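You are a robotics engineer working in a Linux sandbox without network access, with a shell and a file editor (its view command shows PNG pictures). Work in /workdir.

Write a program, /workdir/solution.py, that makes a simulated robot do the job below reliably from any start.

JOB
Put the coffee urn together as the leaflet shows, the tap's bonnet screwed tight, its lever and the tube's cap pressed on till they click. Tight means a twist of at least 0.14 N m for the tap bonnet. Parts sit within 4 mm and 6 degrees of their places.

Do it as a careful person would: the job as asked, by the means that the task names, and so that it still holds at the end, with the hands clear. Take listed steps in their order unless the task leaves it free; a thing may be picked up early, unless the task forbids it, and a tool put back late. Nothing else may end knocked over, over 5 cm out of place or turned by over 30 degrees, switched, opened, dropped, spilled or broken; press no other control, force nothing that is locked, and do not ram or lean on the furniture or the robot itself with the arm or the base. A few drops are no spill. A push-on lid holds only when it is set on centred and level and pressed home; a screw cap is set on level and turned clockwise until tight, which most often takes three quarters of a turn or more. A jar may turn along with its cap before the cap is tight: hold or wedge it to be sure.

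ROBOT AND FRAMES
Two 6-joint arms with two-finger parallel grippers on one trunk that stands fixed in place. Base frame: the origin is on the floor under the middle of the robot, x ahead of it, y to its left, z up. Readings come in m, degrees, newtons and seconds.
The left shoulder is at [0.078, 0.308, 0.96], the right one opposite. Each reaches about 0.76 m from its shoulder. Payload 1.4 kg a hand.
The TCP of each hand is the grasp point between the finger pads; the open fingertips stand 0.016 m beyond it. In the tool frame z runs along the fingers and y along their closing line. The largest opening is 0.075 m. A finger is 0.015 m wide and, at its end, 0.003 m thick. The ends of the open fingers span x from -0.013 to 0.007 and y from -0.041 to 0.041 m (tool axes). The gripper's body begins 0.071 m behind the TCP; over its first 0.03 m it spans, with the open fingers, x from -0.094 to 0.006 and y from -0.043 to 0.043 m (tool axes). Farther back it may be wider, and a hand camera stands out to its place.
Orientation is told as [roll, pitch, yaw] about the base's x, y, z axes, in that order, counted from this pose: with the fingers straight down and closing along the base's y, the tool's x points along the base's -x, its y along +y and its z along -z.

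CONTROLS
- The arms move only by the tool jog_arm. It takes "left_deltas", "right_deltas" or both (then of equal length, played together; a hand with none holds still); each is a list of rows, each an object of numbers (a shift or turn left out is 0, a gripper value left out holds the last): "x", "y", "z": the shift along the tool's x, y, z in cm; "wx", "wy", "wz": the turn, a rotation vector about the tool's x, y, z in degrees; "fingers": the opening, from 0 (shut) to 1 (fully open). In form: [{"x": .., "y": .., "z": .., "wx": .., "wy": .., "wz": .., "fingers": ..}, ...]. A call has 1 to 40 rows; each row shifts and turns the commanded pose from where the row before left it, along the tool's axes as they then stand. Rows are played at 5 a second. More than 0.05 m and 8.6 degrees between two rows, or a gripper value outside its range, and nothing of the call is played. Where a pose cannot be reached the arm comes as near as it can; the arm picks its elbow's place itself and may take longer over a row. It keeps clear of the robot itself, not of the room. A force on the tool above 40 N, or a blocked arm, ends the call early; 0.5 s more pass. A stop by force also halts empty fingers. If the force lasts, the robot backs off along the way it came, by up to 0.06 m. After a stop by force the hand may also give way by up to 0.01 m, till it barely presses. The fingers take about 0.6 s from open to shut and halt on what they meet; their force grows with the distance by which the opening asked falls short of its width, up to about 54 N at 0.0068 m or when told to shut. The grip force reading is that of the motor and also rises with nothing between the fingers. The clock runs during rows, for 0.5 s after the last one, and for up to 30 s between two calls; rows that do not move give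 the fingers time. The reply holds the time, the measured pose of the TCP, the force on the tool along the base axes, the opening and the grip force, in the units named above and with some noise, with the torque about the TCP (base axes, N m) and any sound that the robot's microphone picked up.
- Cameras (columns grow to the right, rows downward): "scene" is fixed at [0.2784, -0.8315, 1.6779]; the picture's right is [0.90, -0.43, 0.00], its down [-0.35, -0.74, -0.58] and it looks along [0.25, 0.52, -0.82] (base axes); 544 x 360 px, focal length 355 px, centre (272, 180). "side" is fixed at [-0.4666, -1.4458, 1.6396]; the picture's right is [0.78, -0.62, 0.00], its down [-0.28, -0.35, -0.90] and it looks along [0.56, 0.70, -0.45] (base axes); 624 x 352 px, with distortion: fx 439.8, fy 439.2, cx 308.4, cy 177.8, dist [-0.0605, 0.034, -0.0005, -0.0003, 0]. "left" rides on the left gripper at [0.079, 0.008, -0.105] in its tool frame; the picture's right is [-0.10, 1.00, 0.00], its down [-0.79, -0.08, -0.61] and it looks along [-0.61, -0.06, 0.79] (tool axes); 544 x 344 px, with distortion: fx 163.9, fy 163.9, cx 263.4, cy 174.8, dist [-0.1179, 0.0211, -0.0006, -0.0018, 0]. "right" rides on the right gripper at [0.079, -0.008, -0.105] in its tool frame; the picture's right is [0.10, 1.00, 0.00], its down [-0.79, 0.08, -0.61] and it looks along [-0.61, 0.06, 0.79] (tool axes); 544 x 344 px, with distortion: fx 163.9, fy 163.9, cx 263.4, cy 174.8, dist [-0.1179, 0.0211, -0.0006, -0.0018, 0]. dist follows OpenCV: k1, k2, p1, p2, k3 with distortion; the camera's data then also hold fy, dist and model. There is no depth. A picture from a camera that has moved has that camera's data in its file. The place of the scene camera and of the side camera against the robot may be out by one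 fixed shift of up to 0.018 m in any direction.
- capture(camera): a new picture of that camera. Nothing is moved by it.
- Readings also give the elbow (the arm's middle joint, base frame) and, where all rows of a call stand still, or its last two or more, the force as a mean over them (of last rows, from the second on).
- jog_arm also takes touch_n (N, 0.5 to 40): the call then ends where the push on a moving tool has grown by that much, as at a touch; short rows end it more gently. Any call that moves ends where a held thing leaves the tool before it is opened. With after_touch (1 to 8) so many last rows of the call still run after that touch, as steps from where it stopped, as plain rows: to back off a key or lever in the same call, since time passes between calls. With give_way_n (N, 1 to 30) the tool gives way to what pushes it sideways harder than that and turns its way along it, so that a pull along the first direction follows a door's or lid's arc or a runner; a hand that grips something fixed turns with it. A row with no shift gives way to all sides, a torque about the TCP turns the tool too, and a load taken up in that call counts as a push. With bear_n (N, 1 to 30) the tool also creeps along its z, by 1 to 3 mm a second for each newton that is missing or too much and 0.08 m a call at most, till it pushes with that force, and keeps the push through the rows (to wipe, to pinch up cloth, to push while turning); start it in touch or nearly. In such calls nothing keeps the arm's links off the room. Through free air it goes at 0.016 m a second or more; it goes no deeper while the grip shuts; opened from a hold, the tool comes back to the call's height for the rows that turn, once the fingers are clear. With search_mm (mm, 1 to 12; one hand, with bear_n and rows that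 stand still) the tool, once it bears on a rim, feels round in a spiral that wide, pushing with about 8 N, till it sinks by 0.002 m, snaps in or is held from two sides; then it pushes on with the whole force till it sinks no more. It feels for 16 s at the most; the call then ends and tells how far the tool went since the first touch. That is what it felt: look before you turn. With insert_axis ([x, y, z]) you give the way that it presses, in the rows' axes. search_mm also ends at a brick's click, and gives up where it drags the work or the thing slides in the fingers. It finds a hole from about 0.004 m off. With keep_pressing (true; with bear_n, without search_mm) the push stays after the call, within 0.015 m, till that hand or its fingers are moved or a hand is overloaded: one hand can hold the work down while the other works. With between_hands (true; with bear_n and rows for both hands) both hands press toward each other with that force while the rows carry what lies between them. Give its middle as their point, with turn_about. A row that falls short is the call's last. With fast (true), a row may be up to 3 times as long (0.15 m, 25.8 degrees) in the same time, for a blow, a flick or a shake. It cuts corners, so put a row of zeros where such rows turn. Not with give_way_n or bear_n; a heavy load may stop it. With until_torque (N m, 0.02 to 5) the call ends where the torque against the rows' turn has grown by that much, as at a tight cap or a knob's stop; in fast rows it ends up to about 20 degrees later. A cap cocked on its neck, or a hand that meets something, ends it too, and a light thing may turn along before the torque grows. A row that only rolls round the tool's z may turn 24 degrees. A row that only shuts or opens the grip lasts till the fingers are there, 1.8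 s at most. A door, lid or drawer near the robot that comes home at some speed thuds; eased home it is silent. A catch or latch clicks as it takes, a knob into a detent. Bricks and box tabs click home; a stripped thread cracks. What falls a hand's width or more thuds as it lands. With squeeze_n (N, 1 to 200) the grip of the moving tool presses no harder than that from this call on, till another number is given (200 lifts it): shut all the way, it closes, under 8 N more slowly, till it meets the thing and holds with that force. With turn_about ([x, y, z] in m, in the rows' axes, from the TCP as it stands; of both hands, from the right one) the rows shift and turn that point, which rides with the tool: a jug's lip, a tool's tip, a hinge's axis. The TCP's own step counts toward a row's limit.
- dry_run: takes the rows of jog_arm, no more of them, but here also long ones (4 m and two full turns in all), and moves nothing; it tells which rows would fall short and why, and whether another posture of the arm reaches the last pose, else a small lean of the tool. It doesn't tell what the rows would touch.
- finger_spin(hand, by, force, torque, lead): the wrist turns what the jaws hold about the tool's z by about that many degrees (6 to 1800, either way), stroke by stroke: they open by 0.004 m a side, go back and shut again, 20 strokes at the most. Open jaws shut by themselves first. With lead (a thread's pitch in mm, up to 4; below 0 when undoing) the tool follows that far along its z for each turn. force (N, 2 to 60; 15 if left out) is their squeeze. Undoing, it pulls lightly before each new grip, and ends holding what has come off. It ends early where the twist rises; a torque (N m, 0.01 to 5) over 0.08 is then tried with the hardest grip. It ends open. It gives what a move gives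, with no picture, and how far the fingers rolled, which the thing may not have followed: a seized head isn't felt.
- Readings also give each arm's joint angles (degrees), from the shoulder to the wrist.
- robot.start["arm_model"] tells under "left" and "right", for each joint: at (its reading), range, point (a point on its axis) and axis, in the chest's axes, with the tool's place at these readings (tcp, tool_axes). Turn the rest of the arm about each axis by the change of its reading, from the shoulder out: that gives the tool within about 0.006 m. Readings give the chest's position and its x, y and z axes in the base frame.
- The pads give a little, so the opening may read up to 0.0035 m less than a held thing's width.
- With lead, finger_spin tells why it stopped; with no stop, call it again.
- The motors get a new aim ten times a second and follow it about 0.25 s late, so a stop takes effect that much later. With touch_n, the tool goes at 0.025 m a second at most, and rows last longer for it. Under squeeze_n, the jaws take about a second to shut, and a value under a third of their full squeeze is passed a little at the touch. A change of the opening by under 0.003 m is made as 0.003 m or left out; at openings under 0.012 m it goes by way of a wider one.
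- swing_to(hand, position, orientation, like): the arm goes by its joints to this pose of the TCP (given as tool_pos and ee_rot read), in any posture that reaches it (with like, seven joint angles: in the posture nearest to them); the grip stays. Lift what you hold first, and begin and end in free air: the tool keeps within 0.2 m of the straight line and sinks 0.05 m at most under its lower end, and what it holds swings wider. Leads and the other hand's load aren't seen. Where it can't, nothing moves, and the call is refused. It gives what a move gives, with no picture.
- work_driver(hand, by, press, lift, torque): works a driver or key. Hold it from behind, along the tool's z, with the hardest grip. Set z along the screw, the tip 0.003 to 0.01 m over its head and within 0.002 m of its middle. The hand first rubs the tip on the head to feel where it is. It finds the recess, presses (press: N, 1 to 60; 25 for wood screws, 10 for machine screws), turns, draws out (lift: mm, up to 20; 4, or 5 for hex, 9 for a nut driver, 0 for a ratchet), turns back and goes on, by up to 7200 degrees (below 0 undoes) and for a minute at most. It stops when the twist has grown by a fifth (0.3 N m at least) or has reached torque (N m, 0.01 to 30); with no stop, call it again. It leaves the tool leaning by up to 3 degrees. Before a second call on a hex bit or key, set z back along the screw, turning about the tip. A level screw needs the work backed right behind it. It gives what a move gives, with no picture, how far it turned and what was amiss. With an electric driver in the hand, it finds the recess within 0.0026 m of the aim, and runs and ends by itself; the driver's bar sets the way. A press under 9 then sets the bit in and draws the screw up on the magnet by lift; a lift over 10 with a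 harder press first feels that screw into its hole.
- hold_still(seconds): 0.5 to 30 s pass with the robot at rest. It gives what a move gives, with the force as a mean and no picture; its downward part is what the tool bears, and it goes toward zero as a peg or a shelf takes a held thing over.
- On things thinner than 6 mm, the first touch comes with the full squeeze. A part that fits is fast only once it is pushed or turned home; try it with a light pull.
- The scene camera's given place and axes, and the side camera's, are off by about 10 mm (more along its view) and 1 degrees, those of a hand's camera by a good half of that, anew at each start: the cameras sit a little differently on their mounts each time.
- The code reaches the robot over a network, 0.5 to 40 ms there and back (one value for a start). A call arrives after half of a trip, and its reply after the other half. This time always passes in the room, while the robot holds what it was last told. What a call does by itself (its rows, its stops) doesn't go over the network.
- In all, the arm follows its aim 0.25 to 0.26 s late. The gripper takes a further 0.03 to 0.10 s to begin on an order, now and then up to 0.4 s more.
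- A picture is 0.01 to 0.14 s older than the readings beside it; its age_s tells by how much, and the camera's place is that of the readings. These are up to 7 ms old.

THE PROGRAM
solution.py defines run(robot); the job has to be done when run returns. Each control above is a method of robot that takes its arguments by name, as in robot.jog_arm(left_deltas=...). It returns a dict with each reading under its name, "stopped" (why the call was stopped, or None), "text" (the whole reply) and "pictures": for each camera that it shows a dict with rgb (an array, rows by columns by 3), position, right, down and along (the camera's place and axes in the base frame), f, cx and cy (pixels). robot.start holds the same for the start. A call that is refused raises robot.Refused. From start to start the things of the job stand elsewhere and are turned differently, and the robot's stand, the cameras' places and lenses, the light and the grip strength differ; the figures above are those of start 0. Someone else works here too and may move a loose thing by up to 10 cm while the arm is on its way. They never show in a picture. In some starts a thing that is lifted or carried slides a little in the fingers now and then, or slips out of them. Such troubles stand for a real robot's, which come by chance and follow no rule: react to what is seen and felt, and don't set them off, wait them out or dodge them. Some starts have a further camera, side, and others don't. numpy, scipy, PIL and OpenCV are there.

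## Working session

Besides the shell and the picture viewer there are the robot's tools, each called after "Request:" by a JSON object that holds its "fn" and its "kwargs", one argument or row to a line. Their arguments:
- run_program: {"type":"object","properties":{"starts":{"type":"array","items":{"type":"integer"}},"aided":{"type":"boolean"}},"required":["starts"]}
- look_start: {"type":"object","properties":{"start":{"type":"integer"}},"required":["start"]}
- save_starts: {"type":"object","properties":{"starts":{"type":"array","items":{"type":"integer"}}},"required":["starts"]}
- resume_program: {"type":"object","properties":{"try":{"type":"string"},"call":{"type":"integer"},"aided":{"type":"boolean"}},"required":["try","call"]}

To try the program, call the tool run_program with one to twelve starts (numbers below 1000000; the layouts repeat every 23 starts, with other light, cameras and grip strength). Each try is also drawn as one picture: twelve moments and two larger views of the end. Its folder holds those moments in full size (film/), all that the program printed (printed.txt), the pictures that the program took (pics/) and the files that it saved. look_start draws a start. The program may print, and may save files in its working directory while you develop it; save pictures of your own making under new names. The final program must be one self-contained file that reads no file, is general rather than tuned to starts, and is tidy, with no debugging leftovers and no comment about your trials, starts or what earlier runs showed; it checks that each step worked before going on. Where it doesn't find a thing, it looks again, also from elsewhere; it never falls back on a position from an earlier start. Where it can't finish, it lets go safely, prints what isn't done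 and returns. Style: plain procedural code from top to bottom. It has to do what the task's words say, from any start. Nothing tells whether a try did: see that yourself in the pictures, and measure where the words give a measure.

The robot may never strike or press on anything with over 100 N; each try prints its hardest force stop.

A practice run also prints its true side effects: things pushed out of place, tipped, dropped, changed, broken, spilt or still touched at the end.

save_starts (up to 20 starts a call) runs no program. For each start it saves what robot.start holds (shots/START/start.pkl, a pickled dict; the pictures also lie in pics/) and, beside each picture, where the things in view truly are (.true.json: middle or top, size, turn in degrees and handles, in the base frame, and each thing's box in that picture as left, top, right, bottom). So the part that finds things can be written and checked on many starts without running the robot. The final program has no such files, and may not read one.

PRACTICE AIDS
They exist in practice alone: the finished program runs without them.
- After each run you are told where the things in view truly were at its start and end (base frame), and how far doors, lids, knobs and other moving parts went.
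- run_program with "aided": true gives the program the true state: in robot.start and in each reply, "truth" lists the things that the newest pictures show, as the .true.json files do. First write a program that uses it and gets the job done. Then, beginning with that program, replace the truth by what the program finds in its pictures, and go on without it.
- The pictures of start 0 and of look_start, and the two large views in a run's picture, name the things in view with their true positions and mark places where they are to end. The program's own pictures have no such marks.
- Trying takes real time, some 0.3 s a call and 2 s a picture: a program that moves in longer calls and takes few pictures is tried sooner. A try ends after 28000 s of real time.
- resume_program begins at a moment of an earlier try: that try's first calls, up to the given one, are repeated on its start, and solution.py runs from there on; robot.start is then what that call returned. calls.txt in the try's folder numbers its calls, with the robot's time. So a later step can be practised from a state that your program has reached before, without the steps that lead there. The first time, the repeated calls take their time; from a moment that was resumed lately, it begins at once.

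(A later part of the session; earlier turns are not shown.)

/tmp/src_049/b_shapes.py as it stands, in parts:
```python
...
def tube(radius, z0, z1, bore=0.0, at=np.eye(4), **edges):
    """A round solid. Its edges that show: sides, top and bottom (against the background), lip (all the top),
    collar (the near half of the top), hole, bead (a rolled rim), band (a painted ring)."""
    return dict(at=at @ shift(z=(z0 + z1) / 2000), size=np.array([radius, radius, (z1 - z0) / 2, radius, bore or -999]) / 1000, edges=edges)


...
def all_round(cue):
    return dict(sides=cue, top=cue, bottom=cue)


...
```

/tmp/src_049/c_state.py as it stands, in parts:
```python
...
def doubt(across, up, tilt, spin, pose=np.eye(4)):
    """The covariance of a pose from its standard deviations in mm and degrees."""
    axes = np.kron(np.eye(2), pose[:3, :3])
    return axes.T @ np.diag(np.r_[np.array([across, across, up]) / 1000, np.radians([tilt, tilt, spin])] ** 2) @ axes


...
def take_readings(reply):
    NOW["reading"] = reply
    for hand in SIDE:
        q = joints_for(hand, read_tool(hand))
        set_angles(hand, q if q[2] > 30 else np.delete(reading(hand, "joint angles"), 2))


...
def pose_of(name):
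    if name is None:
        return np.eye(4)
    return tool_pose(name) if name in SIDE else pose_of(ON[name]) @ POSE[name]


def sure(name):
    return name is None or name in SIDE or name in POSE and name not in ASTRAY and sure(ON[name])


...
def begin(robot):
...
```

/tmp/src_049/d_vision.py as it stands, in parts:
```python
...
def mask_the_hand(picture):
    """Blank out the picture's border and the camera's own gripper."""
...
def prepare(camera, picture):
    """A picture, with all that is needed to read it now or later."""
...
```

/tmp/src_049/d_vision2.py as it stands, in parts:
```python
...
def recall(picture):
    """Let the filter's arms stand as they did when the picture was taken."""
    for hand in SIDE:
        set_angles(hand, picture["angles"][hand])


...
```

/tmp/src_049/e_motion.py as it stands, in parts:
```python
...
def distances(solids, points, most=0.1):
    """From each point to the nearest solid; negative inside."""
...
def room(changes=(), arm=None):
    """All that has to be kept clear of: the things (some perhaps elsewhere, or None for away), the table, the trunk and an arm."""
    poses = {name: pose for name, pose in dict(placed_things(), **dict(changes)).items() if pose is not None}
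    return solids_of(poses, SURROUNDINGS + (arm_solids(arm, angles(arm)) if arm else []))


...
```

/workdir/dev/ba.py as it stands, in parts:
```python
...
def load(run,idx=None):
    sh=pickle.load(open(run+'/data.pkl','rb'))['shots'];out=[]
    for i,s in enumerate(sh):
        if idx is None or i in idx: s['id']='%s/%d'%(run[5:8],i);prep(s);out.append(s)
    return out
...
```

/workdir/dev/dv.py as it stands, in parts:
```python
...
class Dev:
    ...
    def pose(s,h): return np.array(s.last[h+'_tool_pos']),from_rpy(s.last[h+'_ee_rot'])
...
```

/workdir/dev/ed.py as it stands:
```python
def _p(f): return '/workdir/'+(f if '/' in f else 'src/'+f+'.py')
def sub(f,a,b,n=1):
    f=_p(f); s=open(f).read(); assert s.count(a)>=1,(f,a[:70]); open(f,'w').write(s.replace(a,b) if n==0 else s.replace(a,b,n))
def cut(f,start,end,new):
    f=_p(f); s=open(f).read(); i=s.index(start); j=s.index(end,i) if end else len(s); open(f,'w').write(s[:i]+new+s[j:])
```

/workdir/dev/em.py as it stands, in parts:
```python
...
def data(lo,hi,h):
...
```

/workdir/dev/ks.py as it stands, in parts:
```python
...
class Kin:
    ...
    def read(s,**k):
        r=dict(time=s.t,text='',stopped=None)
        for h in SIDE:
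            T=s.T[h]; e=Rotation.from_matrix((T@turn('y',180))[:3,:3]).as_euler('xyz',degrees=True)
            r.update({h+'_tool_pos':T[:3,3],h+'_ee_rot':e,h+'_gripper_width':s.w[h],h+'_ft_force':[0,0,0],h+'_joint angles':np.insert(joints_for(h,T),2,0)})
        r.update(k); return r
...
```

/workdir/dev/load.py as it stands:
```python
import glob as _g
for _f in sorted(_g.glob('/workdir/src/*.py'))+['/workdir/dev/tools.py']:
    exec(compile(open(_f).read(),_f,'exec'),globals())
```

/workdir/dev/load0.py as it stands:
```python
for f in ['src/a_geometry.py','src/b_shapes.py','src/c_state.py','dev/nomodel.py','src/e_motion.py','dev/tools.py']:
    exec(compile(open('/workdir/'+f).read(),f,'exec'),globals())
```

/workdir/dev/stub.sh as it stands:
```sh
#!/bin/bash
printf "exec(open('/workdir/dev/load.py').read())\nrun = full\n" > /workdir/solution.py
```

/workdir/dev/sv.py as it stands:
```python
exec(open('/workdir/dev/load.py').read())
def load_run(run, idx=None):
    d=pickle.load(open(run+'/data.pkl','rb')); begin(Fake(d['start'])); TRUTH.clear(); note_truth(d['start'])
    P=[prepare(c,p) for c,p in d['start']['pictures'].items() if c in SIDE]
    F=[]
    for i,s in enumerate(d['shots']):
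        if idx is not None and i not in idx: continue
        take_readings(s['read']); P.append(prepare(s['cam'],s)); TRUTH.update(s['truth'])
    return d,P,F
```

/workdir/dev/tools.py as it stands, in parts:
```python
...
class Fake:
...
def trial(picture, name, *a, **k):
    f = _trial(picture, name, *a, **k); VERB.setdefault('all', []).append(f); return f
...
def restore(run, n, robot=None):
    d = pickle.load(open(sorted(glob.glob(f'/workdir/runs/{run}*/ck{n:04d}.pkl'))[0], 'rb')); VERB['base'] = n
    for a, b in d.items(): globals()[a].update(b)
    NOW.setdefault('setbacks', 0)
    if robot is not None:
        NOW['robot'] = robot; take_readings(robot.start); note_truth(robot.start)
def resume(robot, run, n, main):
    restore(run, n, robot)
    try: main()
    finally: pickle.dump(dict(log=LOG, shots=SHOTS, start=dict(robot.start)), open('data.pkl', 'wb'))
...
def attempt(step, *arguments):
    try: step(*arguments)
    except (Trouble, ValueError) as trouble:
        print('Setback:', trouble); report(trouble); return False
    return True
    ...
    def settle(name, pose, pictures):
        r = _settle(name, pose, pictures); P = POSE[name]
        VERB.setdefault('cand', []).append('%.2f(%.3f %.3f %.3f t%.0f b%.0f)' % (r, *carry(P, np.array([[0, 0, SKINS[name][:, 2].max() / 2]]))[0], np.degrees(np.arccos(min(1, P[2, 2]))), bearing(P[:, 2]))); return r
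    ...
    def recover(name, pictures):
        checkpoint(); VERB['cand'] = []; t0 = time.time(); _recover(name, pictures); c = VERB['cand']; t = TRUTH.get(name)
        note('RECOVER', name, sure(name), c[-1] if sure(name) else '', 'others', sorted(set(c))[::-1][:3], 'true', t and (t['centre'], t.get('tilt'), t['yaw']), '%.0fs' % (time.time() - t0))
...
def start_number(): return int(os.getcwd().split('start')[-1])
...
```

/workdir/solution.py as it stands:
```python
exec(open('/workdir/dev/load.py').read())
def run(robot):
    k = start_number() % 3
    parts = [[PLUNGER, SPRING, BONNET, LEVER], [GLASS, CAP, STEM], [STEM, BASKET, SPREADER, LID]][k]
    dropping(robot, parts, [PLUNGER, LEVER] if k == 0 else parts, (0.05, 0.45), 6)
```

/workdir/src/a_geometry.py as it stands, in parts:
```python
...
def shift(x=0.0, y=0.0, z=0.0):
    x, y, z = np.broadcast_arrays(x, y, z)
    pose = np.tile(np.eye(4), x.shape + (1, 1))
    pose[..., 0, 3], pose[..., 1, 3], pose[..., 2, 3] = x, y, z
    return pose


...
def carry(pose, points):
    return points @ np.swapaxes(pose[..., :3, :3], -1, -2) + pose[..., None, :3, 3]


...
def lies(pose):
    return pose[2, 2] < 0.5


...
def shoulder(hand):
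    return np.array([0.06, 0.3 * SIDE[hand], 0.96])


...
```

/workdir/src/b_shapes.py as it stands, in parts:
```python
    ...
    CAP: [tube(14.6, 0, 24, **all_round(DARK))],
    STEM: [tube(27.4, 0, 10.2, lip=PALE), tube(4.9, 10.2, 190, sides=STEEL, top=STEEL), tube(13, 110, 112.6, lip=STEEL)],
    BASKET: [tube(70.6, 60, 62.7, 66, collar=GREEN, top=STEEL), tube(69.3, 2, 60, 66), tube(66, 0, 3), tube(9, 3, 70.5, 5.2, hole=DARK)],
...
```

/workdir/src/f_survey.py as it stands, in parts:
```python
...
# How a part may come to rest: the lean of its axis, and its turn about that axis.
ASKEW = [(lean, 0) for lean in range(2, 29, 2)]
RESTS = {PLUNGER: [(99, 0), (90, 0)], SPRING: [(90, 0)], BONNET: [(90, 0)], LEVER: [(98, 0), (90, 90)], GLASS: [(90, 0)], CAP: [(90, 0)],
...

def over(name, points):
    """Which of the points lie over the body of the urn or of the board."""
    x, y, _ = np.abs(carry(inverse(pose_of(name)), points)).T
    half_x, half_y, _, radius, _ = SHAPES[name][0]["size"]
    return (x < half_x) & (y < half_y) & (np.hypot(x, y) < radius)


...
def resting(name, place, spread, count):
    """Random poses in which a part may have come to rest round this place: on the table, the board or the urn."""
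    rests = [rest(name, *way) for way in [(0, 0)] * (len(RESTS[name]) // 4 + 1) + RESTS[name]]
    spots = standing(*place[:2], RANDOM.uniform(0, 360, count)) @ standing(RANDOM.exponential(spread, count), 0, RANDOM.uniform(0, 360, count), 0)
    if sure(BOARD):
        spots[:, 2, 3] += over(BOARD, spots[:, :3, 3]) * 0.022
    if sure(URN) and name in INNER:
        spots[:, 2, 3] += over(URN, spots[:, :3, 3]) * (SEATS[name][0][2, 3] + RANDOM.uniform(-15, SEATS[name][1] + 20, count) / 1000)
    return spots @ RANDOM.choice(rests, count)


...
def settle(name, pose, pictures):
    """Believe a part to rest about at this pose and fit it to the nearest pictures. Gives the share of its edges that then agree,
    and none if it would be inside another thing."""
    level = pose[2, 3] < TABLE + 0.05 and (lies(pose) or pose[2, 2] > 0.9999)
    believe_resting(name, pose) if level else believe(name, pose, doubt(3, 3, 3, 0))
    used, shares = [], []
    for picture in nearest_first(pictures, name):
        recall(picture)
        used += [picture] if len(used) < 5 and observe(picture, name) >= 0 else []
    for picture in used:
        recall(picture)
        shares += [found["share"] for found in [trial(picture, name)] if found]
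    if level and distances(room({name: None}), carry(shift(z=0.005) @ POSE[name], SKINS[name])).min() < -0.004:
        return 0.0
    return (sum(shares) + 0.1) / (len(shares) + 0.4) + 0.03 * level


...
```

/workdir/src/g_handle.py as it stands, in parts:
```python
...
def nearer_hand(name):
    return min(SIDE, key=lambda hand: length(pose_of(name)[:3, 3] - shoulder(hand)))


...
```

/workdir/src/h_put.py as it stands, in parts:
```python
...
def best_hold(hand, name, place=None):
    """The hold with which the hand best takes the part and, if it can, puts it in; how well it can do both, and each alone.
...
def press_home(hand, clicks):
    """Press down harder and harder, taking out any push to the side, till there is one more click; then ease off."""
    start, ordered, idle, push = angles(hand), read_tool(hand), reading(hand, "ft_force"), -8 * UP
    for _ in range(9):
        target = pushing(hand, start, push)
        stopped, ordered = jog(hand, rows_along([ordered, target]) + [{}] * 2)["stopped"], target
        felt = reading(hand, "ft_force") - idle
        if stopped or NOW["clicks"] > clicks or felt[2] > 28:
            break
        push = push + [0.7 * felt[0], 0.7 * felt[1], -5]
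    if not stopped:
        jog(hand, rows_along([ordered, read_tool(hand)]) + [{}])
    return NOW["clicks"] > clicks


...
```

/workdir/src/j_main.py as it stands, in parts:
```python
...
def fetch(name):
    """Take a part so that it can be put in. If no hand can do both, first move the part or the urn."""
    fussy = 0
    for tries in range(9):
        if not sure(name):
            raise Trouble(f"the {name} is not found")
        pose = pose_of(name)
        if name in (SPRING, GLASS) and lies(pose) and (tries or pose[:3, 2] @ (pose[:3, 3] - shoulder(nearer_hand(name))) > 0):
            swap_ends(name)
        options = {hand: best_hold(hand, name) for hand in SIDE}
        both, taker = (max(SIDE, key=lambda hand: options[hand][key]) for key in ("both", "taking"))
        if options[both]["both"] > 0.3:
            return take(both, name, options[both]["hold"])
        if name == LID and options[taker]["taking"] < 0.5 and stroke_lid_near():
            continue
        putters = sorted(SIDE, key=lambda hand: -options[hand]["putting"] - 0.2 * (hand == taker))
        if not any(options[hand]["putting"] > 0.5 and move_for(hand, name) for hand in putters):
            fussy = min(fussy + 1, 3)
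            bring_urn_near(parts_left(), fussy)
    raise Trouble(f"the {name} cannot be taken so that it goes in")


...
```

```bash
cd /workdir && sed -n '203,214p' src/d_vision.py | cut -c1-200; grep -h 'RECOVER pump' runs/050*/notes.txt runs/048*/notes.txt | grep ' 9[78], ' | awk '{print $1,$6,$7}' | head -20 | tr '\n' ';'; cat > /tmp/st.py <<'E'
import os; os.environ['KIN']='1'
exec(open('/workdir/dev/load.py').read())
def pics(run,ck,lo,hi):
    d=pickle.load(open(f'/workdir/runs/{run}/data.pkl','rb')); begin(Fake(d['start'])); restore(run,ck); out=[]
    for s in d['shots']:
        if lo<=s['n']<=hi:
            take_readings(s['read']); p=prepare(s['cam'],s)
            if s['cam'] in SIDE: mask_the_hand(p)
            out.append(p)
    return out
if __name__=='__main__':
  rod=tube(4.9, 10.2, 190, sides=STEEL, top=STEEL)
  M={'now':SHAPES[STEM],'lipsteel':[tube(27.4,0,10.2,lip=STEEL),rod,tube(13,110,112.6,lip=STEEL)],'round':[tube(27.4,0,10.2,**all_round(STEEL)),rod,tube(13,110,112.6,**all_round(STEEL))],
   'round2':[tube(27.4,0,10.2,**all_round(STEEL)),rod],'rod':[rod]}
  for run,ck,lo,hi in (('050_start7',518,501,518),('050_start7',17,1,17),('050_start31',17,1,17),('050_start34',17,1,17)):
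    P=pics(run,ck,lo,hi); ASTRAY.clear(); print(run,np.degrees(np.arccos(POSE[STEM][2,2])).round())
    for k,m in M.items():
        r=[]
        for p in P:
            recall(p); f=trial(p,STEM,m,doubt(2,.3,.3,1,POSE[STEM])); r+=[f['share']] if f else []
        print('  %-9s'%k,np.round(r,2),np.mean(r).round(2))
E
python3 /tmp/st.py 2>&1 | cut -c1-150 | tail -26
```

```text
    """Fit the edges of a thing (or of a hand's fingers) to a picture, near its expected pose in the camera's axes.
    Gives the measured pose, its weight, the share of the edge points that agree and their number; None if too little shows."""
    if name in SIDE:
        samples = finger_edges(picture["width"])
        picture = dict(picture, clear=np.full_like(picture["clear"], 255))
    else:
        solids = solids or SHAPES[name]
        gap = min(length(carry(expected, np.array([s["at"][:3, 3] for s in solids]))))
        samples = edge_samples(solids, 2.5 * max(gap, 0.1) / picture["f"])
    prior = np.linalg.inv(covariance + doubt(0.01, 0.01, 0.001, 0.001))

    def showing(pose):
256 False others;284 False others;312 False others;343 True 0.66(0.397;188 True 0.83(0.808;108 True 0.78(0.436;427 False others;455 False others;483 False others;513 True 0.61(0.405;558 False others;595 False others;632 True 0.66(0.381;677 True 0.62(0.405;050_start7 97.0
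  now       [0.67 0.62 0.74 0.62 0.56 0.51 0.61 0.55 0.53] 0.6
  lipsteel  [0.91 0.85 0.89 0.73 0.8  0.76 0.72 0.7  0.72] 0.79
  round     [0.86 0.81 0.78 0.76 0.75 0.79 0.61 0.84 0.7 ] 0.77
  round2    [0.89 0.82 0.78 0.79 0.75 0.83 0.57 0.83 0.66] 0.77
  rod       [0.89 0.92 1.   0.81 0.78 0.81 0.61 0.91 0.65] 0.82
050_start7 0.0
  now       [0.82 0.97 0.81 0.84 0.91 0.86] 0.87
  lipsteel  [0.94 0.97 0.86 0.86 0.96 0.93] 0.92
  round     [0.76 0.9  0.78 0.8  0.9  0.88] 0.84
  round2    [0.76 0.86 0.74 0.73 0.87 0.89] 0.81
  rod       [0.94 0.97 0.8  0.73 0.94 0.86] 0.87
050_start31 0.0
  now       [0.79 0.92 0.89 0.9  0.89 0.99] 0.9
  lipsteel  [1.   0.95 0.89 0.92 0.95 0.99] 0.95
  round     [0.87 0.86 0.92 0.94 0.81 0.98] 0.9
  round2    [0.87 0.85 0.91 0.93 0.84 0.97] 0.89
  rod       [0.9  0.9  0.92 0.91 0.91 0.98] 0.92
050_start34 0.0
  now       [0.9  0.98 0.97 0.83 0.91 0.97] 0.93
  lipsteel  [0.9  0.98 0.97 0.86 0.92 0.97] 0.93
  round     [0.81 0.85 0.91 0.88 0.87 0.91] 0.87
  round2    [0.79 0.82 0.91 0.84 0.86 0.88] 0.85
  rod       [0.83 1.   0.96 0.81 0.91 0.96] 0.91
```

```bash
cd /workdir && cat > /tmp/e1.py <<'E'
exec(open('/workdir/dev/ed.py').read())
sub('b_shapes','tube(27.4, 0, 10.2, lip=PALE)','tube(27.4, 0, 10.2, lip=STEEL)')
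sub('f_survey','if level and distances(room({name: None}), carry(shift(z=0.005) @ POSE[name], SKINS[name])).min() < -0.004:','if level and np.mean(distances(room({name: None}), carry(shift(z=0.005) @ POSE[name], SKINS[name])) < 0) > 0.2:')
cut('f_survey','ASKEW = [','\n\n\ndef over','''ASKEW, PROPPED = ([(lean, 0) for lean in range(2, most, 2)] for most in (30, 90))
RESTS = {PLUNGER: [(99, 0), (90, 0)], SPRING: [(90, 0)], BONNET: [(90, 0)], LEVER: [(98, 0), (90, 90)], CAP: [(90, 0)],
         GLASS: [(90, 0)] * 20 + PROPPED, STEM: [(97, 0)] * 20 + PROPPED, BASKET: ASKEW, SPREADER: ASKEW, LID: ASKEW}''')
sub('f_survey','over(BOARD, spots[:, :3, 3]) * 0.022','over(BOARD, spots[:, :3, 3]) * RANDOM.choice([HEIGHT[BOARD], ON_BOARD.get(name, shift())[2, 3]], count)')
sub('f_survey','[(0, 0)] * (len(RESTS[name]) // 4 + 1)','[(0, 0)] * min(len(RESTS[name]), 4)')
E
python3 /tmp/e1.py; cat > dev/rc.py <<'E'
# offline test of recover: python3 dev/rc.py RUN NAME [which]
import sys
exec(open('/tmp/st.py').read().split("if __name__")[0])
def look_about(point): return []
for a in sys.argv[1:]:
    run,nm,w=a.split(':'); name=globals()[nm]; L=[l for l in open(f'/workdir/runs/{run}/notes.txt') if 'RECOVER '+name in l]; n=int(L[int(w)].split()[0])
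    ck=max(c for c in [int(f[-8:-4]) for f in glob.glob(f'/workdir/runs/{run}/ck*.pkl')] if c<n-1)
    P=pics(run,ck,ck-19,n); NOW['setbacks']=2; t0=time.time(); recover(name,P); Q=POSE[name]; m=settle(name,Q,P) if sure(name) else 0
    print(a,sure(name),'%.2f'%m,carry(Q,np.array([[0,0,HEIGHT[name]/2]]))[0].round(3),np.degrees(np.arccos(min(1,Q[2,2]))).round(),TRUTH[name]['centre'],TRUTH[name].get('tilt'),'%.0fs'%(time.time()-t0),flush=True)
E
cp /tmp/st.py dev/st.py; sed -i 's#/tmp/st.py#/workdir/dev/st.py#' dev/rc.py; export OMP_NUM_THREADS=1 OPENBLAS_NUM_THREADS=1; (python3 dev/rc.py 050_start7:STEM:0 050_start31:STEM:0 050_start34:STEM:0 050_start34:GLASS:0 050_start28:STEM:0 > /tmp/k0.txt 2>&1 & python3 dev/rc.py 050_start7:GLASS:0 050_start31:GLASS:0 048_start3:SPRING:0 050_start30:PLUNGER:0 050_start5:STEM:0 048_start28:STEM:0 048_start16:GLASS:0 > /tmp/k1.txt 2>&1; wait); cat /tmp/k0.txt /tmp/k1.txt | cut -c1-150 | tail -20
```

```text
050_start7:STEM:0 True 0.79 [ 0.407 -0.29   0.757] 97.0 [0.402, -0.288, 0.755] 98 12s
050_start31:STEM:0 True 0.71 [ 0.607 -0.121  0.813] 60.0 [0.628, -0.117, 0.806] 63 12s
050_start34:STEM:0 False 0.00 [ 0.467 -0.247  0.835] 0.0 [0.571, -0.29, 0.79] 75 12s
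050_start34:GLASS:0 True 0.88 [0.485 0.148 0.831] 8.0 [0.494, 0.146, 0.831] 8 13s
050_start28:STEM:0 False 0.00 [0.511 0.162 0.835] 0.0 [0.39, -0.154, 0.757] 97 13s
050_start7:GLASS:0 True 0.88 [0.488 0.105 0.746] 90.0 [0.486, 0.102, 0.746] 90 11s
050_start31:GLASS:0 True 0.91 [0.291 0.111 0.746] 90.0 [0.3, 0.107, 0.746] 90 12s
048_start3:SPRING:0 True 0.37 [0.459 0.251 0.748] 0.0 [0.451, 0.198, 0.748] 0 10s
050_start30:PLUNGER:0 False 0.00 [0.447 0.397 0.767] 0.0 [0.445, 0.414, 0.762] 138 11s
050_start5:STEM:0 True 0.83 [ 0.433 -0.13   0.757] 97.0 [0.433, -0.118, 0.757] 97 12s
048_start28:STEM:0 False 0.00 [0.601 0.151 0.835] 0.0 [0.608, 0.085, 0.883] 49 9s
048_start16:GLASS:0 False 0.00 [ 0.572 -0.043  0.828] 0.0 [0.604, -0.063, 0.808] 90 10s
```

```bash
cd /workdir && head -c 900 dev/sv3.py; export OMP_NUM_THREADS=1 OPENBLAS_NUM_THREADS=1 KIN=1; A=$(ls -d runs/047* runs/046* | sed 's/runs\///' | awk 'NR%2'); B=$(ls -d runs/047* runs/046* | sed 's/runs\///' | awk 'NR%2==0'); (timeout 560 python3 dev/sv3.py 0 $A > /tmp/k0.txt 2>&1 & timeout 560 python3 dev/sv3.py 0 $B > /tmp/k1.txt 2>&1; wait); cat /tmp/k0.txt /tmp/k1.txt | cut -c1-170 | head -24
```

```text
# offline first round of the survey on recorded runs: python3 dev/sv3.py seed runs...
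import sys, os
os.environ['KIN']='1'
exec(open('/workdir/dev/sv.py').read())
_re=realign
def realign(h,p): out.append('REALIGN '+h[0]); _re(h,p)
if os.environ.get('POISON'):
    _confirm=confirm
    def confirm(names,pictures,solids=None):
        if not out:
            out.append('P'); h=os.environ['POISON']; BENT[h+' joints']=BENT[h+' joints']+RANDOM.normal(0,[.5,.5,.5,2.5,2.5,3])
            for k in ('base','joints','sag'): NOW['doubt'][SLOT[h+' '+k],SLOT[h+' '+k]]*=0.01
        return _confirm(names,pictures,solids)
for run in sys.argv[2:]:
    run=os.path.dirname(run) if run.endswith('pkl') else run
    try: d,P,F=load_run(run, range(7))
    except Exception as e: continue
    if d['start']['time']>0 or len(P)<9 or P[8]['camera']!='scene camera' or not TRUTH: continue
    for s in d['shots'][:7][
```

```bash
cd /workdir && export OMP_NUM_THREADS=1 OPENBLAS_NUM_THREADS=1 KIN=1; A=$(ls -d runs/047* runs/046* | awk 'NR%2'); B=$(ls -d runs/047* runs/046* | awk 'NR%2==0'); (timeout 560 python3 dev/sv3.py 0 $A > /tmp/k0.txt 2>&1 & timeout 560 python3 dev/sv3.py 0 $B > /tmp/k1.txt 2>&1; wait); cat /tmp/k0.txt /tmp/k1.txt | cut -c1-150 | head -24
```

```text
/046_start0 []  worst plate 4 l0.95 r0.95 s0.98 basket 0.89 31s
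046_start13 []  worst plate 3 l0.97 r0.90 s0.95 basket 0.97 30s
/046_start3 []  worst board 3 l0.95 r0.96 s0.95 basket 0.88 32s
047_start14 []  worst basket 2 l0.93 r0.94 s0.95 basket 0.83 32s
047_start16 []  worst plate 3 l0.93 r0.89 s0.95 basket 0.89 31s
047_start18 []  worst urn 1 l0.92 r0.94 s0.95 basket 0.81 32s
/047_start2 []  worst basket 3 l0.95 r0.96 s0.95 basket 0.90 34s
047_start21 []  worst plate 5 l0.94 r0.95 s0.88 basket 0.86 33s
047_start33 []  worst lid 2 l0.93 r0.96 s0.97 basket 0.91 33s
/046_start1 []  worst basket 2 l0.95 r0.92 s0.97 basket 0.90 31s
046_start14 []  worst basket 2 l0.93 r0.94 s0.95 basket 0.83 32s
/046_start5 []  worst bonnet 2 l0.94 r0.97 s0.96 basket 0.93 32s
047_start15 []  worst urn 1 l0.94 r0.95 s0.97 basket 0.88 31s
047_start17 []  worst plate 4 l0.94 r0.95 s0.95 basket 0.87 31s
047_start19 []  worst lid 3 l0.96 r0.95 s0.95 basket 0.91 32s
047_start20 []  worst plate 2 l0.92 r0.95 s0.93 basket 0.89 34s
047_start24 []  worst lid 4 l0.96 r0.92 s0.97 basket 0.89 33s
/047_start9 []  worst plate 4 l0.94 r0.96 s0.96 basket 0.89 32s
```

```bash
cd /workdir && for s in 7 31 34; do grep -h 'has slipped' runs/050_start$s/notes.txt | cut -c1-50; done; cat >> dev/tools.py <<'E'

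def only(parts, limit=6):
    "go on with these parts alone"
    def main():
        global parts_left
        def parts_left(): return [n for n in parts if ON.get(n) != URN]
        while parts_left() and NOW['setbacks'] < limit:
            NOW['setbacks'] = 0 if attempt(next_step) else NOW['setbacks'] + 1
        print('left', parts_left())
    return main
E
python3 - <<'E'
import re
D={}
for s,p in ((7,'pump stem'),(31,'pump stem'),(34,'sight tube')):
    n=[int(l.split()[0]) for l in open(f'/workdir/runs/050_start{s}/notes.txt') if p+' has slipped' in l][0]; D[s]=(n,p)
open('/workdir/solution.py','w').write(f'''exec(open('/workdir/dev/load.py').read())
def run(robot):
    n, p = {D}[start_number()]
    resume(robot, '050_start%d' % start_number(), n, only([p]))
''')
print(D)
E
```

```text
74 144s TROUBLE the sight tube has slipped out of 
303 494s TROUBLE the tube cap has slipped out of t
397 650s TROUBLE the pump stem has slipped out of 
37 83s TROUBLE the sight tube has slipped out of t
158 290s TROUBLE the sight tube has slipped out of
244 421s TROUBLE the tube cap has slipped out of t
342 584s TROUBLE the pump stem has slipped out of 
76 148s TROUBLE the sight tube has slipped out of 
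439 880s TROUBLE the tube cap has slipped out of t
522 994s TROUBLE the pump stem has slipped out of 
{7: (397, 'pump stem'), 31: (342, 'pump stem'), 34: (76, 'sight tube')}
```

Request:
{"fn": "resume_program", "kwargs": {
  "try": "050_start7",
  "call": 397,
  "aided": true
}}

```text
start 7: the program ran to its end; ended at 802 s after 83 calls; force stops 0; side effects: none; picture: runs/051_start7/film.png
truly, at the start (base frame, m): coffee urn middle [0.607, 0.006, 0.87], turned -87.0 degrees; tap plunger middle [0.405, 0.434, 0.789], turned -73.0 degrees; tap spring middle [0.421, 0.381, 0.77], turned -73.0 degrees; sight tube middle [0.454, 0.271, 0.831], turned -73.0 degrees; pump stem middle [0.516, -0.211, 0.835], turned 54.0 degrees; coffee basket middle [0.701, -0.264, 0.775], turned 140.0 degrees; spreader plate middle [0.556, -0.468, 0.748], turned 170.0 degrees; urn lid middle [0.63, 0.411, 0.764], turned -125.0 degrees; tap bonnet middle [0.534, 0.202, 0.749], turned 54.0 degrees; tap lever middle [0.438, 0.326, 0.788], turned -73.0 degrees; tube cap middle [0.399, 0.066, 0.752], turned -163.0 degrees; tap parts board middle [0.43, 0.352, 0.756], turned -73.0 degrees
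truly, at the end (base frame, m): coffee urn middle [0.558, -0.08, 0.87], turned 178.0 degrees; tap plunger middle [0.405, 0.434, 0.789], turned -73.0 degrees; tap spring middle [0.421, 0.381, 0.77], turned -73.0 degrees; sight tube middle [0.459, -0.047, 0.91], turned -88.0 degrees; pump stem middle [0.556, -0.122, 0.885], turned -6.0 degrees; coffee basket middle [0.657, -0.343, 0.775], turned 101.0 degrees; spreader plate middle [0.556, -0.468, 0.748], turned 170.0 degrees; urn lid middle [0.63, 0.411, 0.764], turned -125.0 degrees; tap bonnet middle [0.534, 0.203, 0.749], turned 54.0 degrees; tap lever middle [0.438, 0.325, 0.788], turned -73.0 degrees; tube cap middle [0.459, -0.047, 0.99], turned -159.0 degrees; tap parts board middle [0.43, 0.352, 0.756], turned -73.0 degrees
left []
```

Request:
{"fn": "resume_program", "kwargs": {
  "try": "050_start31",
  "call": 342,
  "aided": true
}}

```text
start 31: the program ran to its end; ended at 934 s after 190 calls; force stops 0; side effects: none; picture: runs/052_start31/film.png
truly, at the start (base frame, m): coffee urn middle [0.627, 0.124, 0.87], turned -177.0 degrees; tap plunger middle [0.36, 0.349, 0.789], turned -96.0 degrees; tap spring middle [0.354, 0.295, 0.77], turned -96.0 degrees; sight tube middle [0.341, 0.18, 0.831], turned -96.0 degrees; pump stem middle [0.487, -0.181, 0.835], turned 147.0 degrees; coffee basket middle [0.655, -0.182, 0.775], turned 114.0 degrees; spreader plate middle [0.461, -0.361, 0.748], turned 154.0 degrees; urn lid middle [0.606, 0.44, 0.764], turned 52.0 degrees; tap bonnet middle [0.43, 0.358, 0.749], turned 92.0 degrees; tap lever middle [0.348, 0.237, 0.788], turned -96.0 degrees; tube cap middle [0.404, 0.088, 0.752], turned -82.0 degrees; tap parts board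 middle [0.351, 0.265, 0.756], turned -96.0 degrees
truly, at the end (base frame, m): coffee urn middle [0.495, 0.2, 0.87], turned 172.0 degrees; tap plunger middle [0.36, 0.349, 0.789], turned -96.0 degrees; tap spring middle [0.354, 0.295, 0.77], turned -96.0 degrees; sight tube middle [0.401, 0.243, 0.91], turned -73.0 degrees; pump stem middle [0.644, -0.054, 0.757], turned 67.0 degrees; coffee basket middle [0.657, -0.183, 0.775], turned 114.0 degrees; spreader plate middle [0.461, -0.361, 0.748], turned 154.0 degrees; urn lid middle [0.606, 0.44, 0.764], turned 52.0 degrees; tap bonnet middle [0.43, 0.358, 0.749], turned 92.0 degrees; tap lever middle [0.348, 0.237, 0.788], turned -96.0 degrees; tube cap middle [0.401, 0.242, 0.99], turned -106.0 degrees; tap parts board middle [0.351, 0.265, 0.756], turned -96.0 degrees
Setback: the right arm was stopped: stopped in row 7 (right hand): the held thing left the tool; the commanded pose is now the measured one
Setback: the pump stem has slipped out of the right hand
Setback: the pump stem cannot be taken so that it goes in
Setback: the pump stem cannot be taken so that it goes in
Setback: the pump stem cannot be taken so that it goes in
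left ['pump stem']
```

Request:
{"fn": "resume_program", "kwargs": {
  "try": "050_start34",
  "call": 76,
  "aided": true
}}

```text
start 34: the program ran to its end; ended at 249 s after 64 calls; force stops 0; side effects: none; picture: runs/053_start34/film.png
truly, at the start (base frame, m): coffee urn middle [0.664, -0.116, 0.87], turned -91.0 degrees; tap plunger middle [0.407, 0.284, 0.789], turned -55.0 degrees; tap spring middle [0.439, 0.239, 0.77], turned -55.0 degrees; sight tube middle [0.505, 0.145, 0.831], turned -55.0 degrees; pump stem middle [0.433, -0.268, 0.835], turned 22.0 degrees; coffee basket middle [0.676, -0.358, 0.775], turned -76.0 degrees; spreader plate middle [0.53, -0.596, 0.748], turned -168.0 degrees; urn lid middle [0.782, 0.186, 0.764], turned 118.0 degrees; tap bonnet middle [0.457, -0.077, 0.749], turned -73.0 degrees; tap lever middle [0.473, 0.191, 0.788], turned -55.0 degrees; tube cap middle [0.525, -0.451, 0.752], turned 10.0 degrees; tap parts board middle [0.456, 0.214, 0.756], turned -55.0 degrees
truly, at the end (base frame, m): coffee urn middle [0.582, -0.126, 0.87], turned -73.0 degrees; tap plunger middle [0.407, 0.284, 0.789], turned -55.0 degrees; tap spring middle [0.439, 0.239, 0.77], turned -55.0 degrees; sight tube middle [0.583, -0.23, 0.911], turned -94.0 degrees; pump stem middle [0.433, -0.268, 0.835], turned 22.0 degrees; coffee basket middle [0.676, -0.358, 0.775], turned -76.0 degrees; spreader plate middle [0.53, -0.596, 0.748], turned -168.0 degrees; urn lid middle [0.782, 0.186, 0.764], turned 118.0 degrees; tap bonnet middle [0.457, -0.077, 0.749], turned -73.0 degrees; tap lever middle [0.472, 0.191, 0.788], turned -55.0 degrees; tube cap middle [0.525, -0.451, 0.752], turned 10.0 degrees
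left []
```

```bash
cd /workdir && grep -h 'TAKEN\|held err\|left the tool' runs/052_start31/notes.txt runs/051_start7/notes.txt | sed -E 's/look (left|right).*(stem[^ ]* [^ ]*( up[^}]*\})?).*\| held/\2 | held/; s/ est in urn.*F / F /' | cut -c1-150 | head -14; grep -h 'TAKEN\|held err\|left the tool' runs/050_start31/notes.txt | sed -E 's/look (left|right).*(tube[^ ]* [^ ]*( up[^}]*\})?).*\| held/\2 | held/; s/ est in urn.*F / F /' | cut -c1-150 | sed -n 3,14p
```

```text
382 655s stem~0.80 0.91/65/4{fw | held err [ 6.9 -3.  -4.4] tilt est 62.3 true 62
382 655s TAKEN right pitch 90 pump stem F [8.2, 0.3, -2.1] w 8.2  
383 658s TROUBLE the right arm was stopped: stopped in row 7 (right hand): the held thing left the tool; the commanded pose is now the measured one ['
465 782s stem 0.89/109/1 | held err [-5.  -0.5 -2. ] tilt est 96.7 true 98
465 782s TAKEN right pitch 60 pump stem F [0.4, 0.7, -1.7] w 8.7  
468 792s look right !urn 0.46/182/1 tube 0.96/26/0 cap 0.94/50/0 lid 1.00/12/0 | held err [-2.3  1.6 -0.3] tilt est 1.0 true 2
470 793s look right !urn 0.54/170/1 board 0.89/9/0 tube 0.94/32/0 bonnet 0.85/13/0 cap 0.92/50/0 | held err [-2.3  1.  -0.9] tilt est 0.4 true 2
472 795s look right urn 0.57/143/2 board 0.87/31/1 tube 0.97/30/2 bonnet 0.92/13/0 cap 0.95/41/0 | held err [-2.6  1.1 -0.9] tilt est 0.2 true 1
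477 799s look right urn 0.64/80/1 board 1.00/43/0 plunger 0.86/21/0 spring 0.77/13/0 lever 0.96/25/0 tube 0.80/161/0 bonnet 0.85/13/0 cap 0.95/38/1 li
81 163s tube 0.25/12/0 | held err [ 9.5 -2.1  0. ] tilt est 90.0 true 90
81 163s TAKEN left pitch 115 sight tube F [0.2, -0.7, -0.7] w 10.6  
83 172s tube 0.25/12/0 | held err [11.  -3.6 -6.8] tilt est 90.5 true 86
99 191s tube 0.72/220/1 | held err [ 9.2 -4.  -1.5] tilt est 90.4 true 90
99 191s TAKEN left pitch 125 sight tube F [0.9, 1.4, -1.1] w 10.6  
101 200s tube 0.75/220/0 | held err [10.5 -2.7 -0.9] tilt est 90.5 true 89
117 222s tube 0.85/186/1 | held err [ 8.9 -3.5 -1.1] tilt est 90.3 true 90
117 222s TAKEN left pitch 120 sight tube F [1.4, -0.3, -1.2] w 10.6  
120 233s tube 0.86/186/0 | held err [10.6 -2.6 -0.9] tilt est 90.5 true 91
136 254s tube 0.83/182/0 | held err [ 9.3 -3.4 -0.9] tilt est 89.9 true 90
136 254s TAKEN left pitch 120 sight tube F [2.7, -0.1, -1.5] w 10.6  
138 263s tube 0.87/182/0 | held err [ 9.7 -2.6 -0.7] tilt est 90.2 true 90
```

```bash
cd /workdir && cat > /tmp/e1.py <<'E'
exec(open('/workdir/dev/ed.py').read())
sub('j_main','''        pose = pose_of(name)
        if name in (SPRING, GLASS) and lies(pose) and (tries or pose[:3, 2] @ (pose[:3, 3] - shoulder(nearer_hand(name))) > 0):
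''','''        if name in (SPRING, GLASS) and lies(pose_of(name)) and all(best_hold(hand, name)["both"] < 0.5 for hand in SIDE):
''')
sub('j_main','for tries in range(9):','for _ in range(9):')
E
python3 /tmp/e1.py; dev/stub.sh
```

```text
(no output)
```

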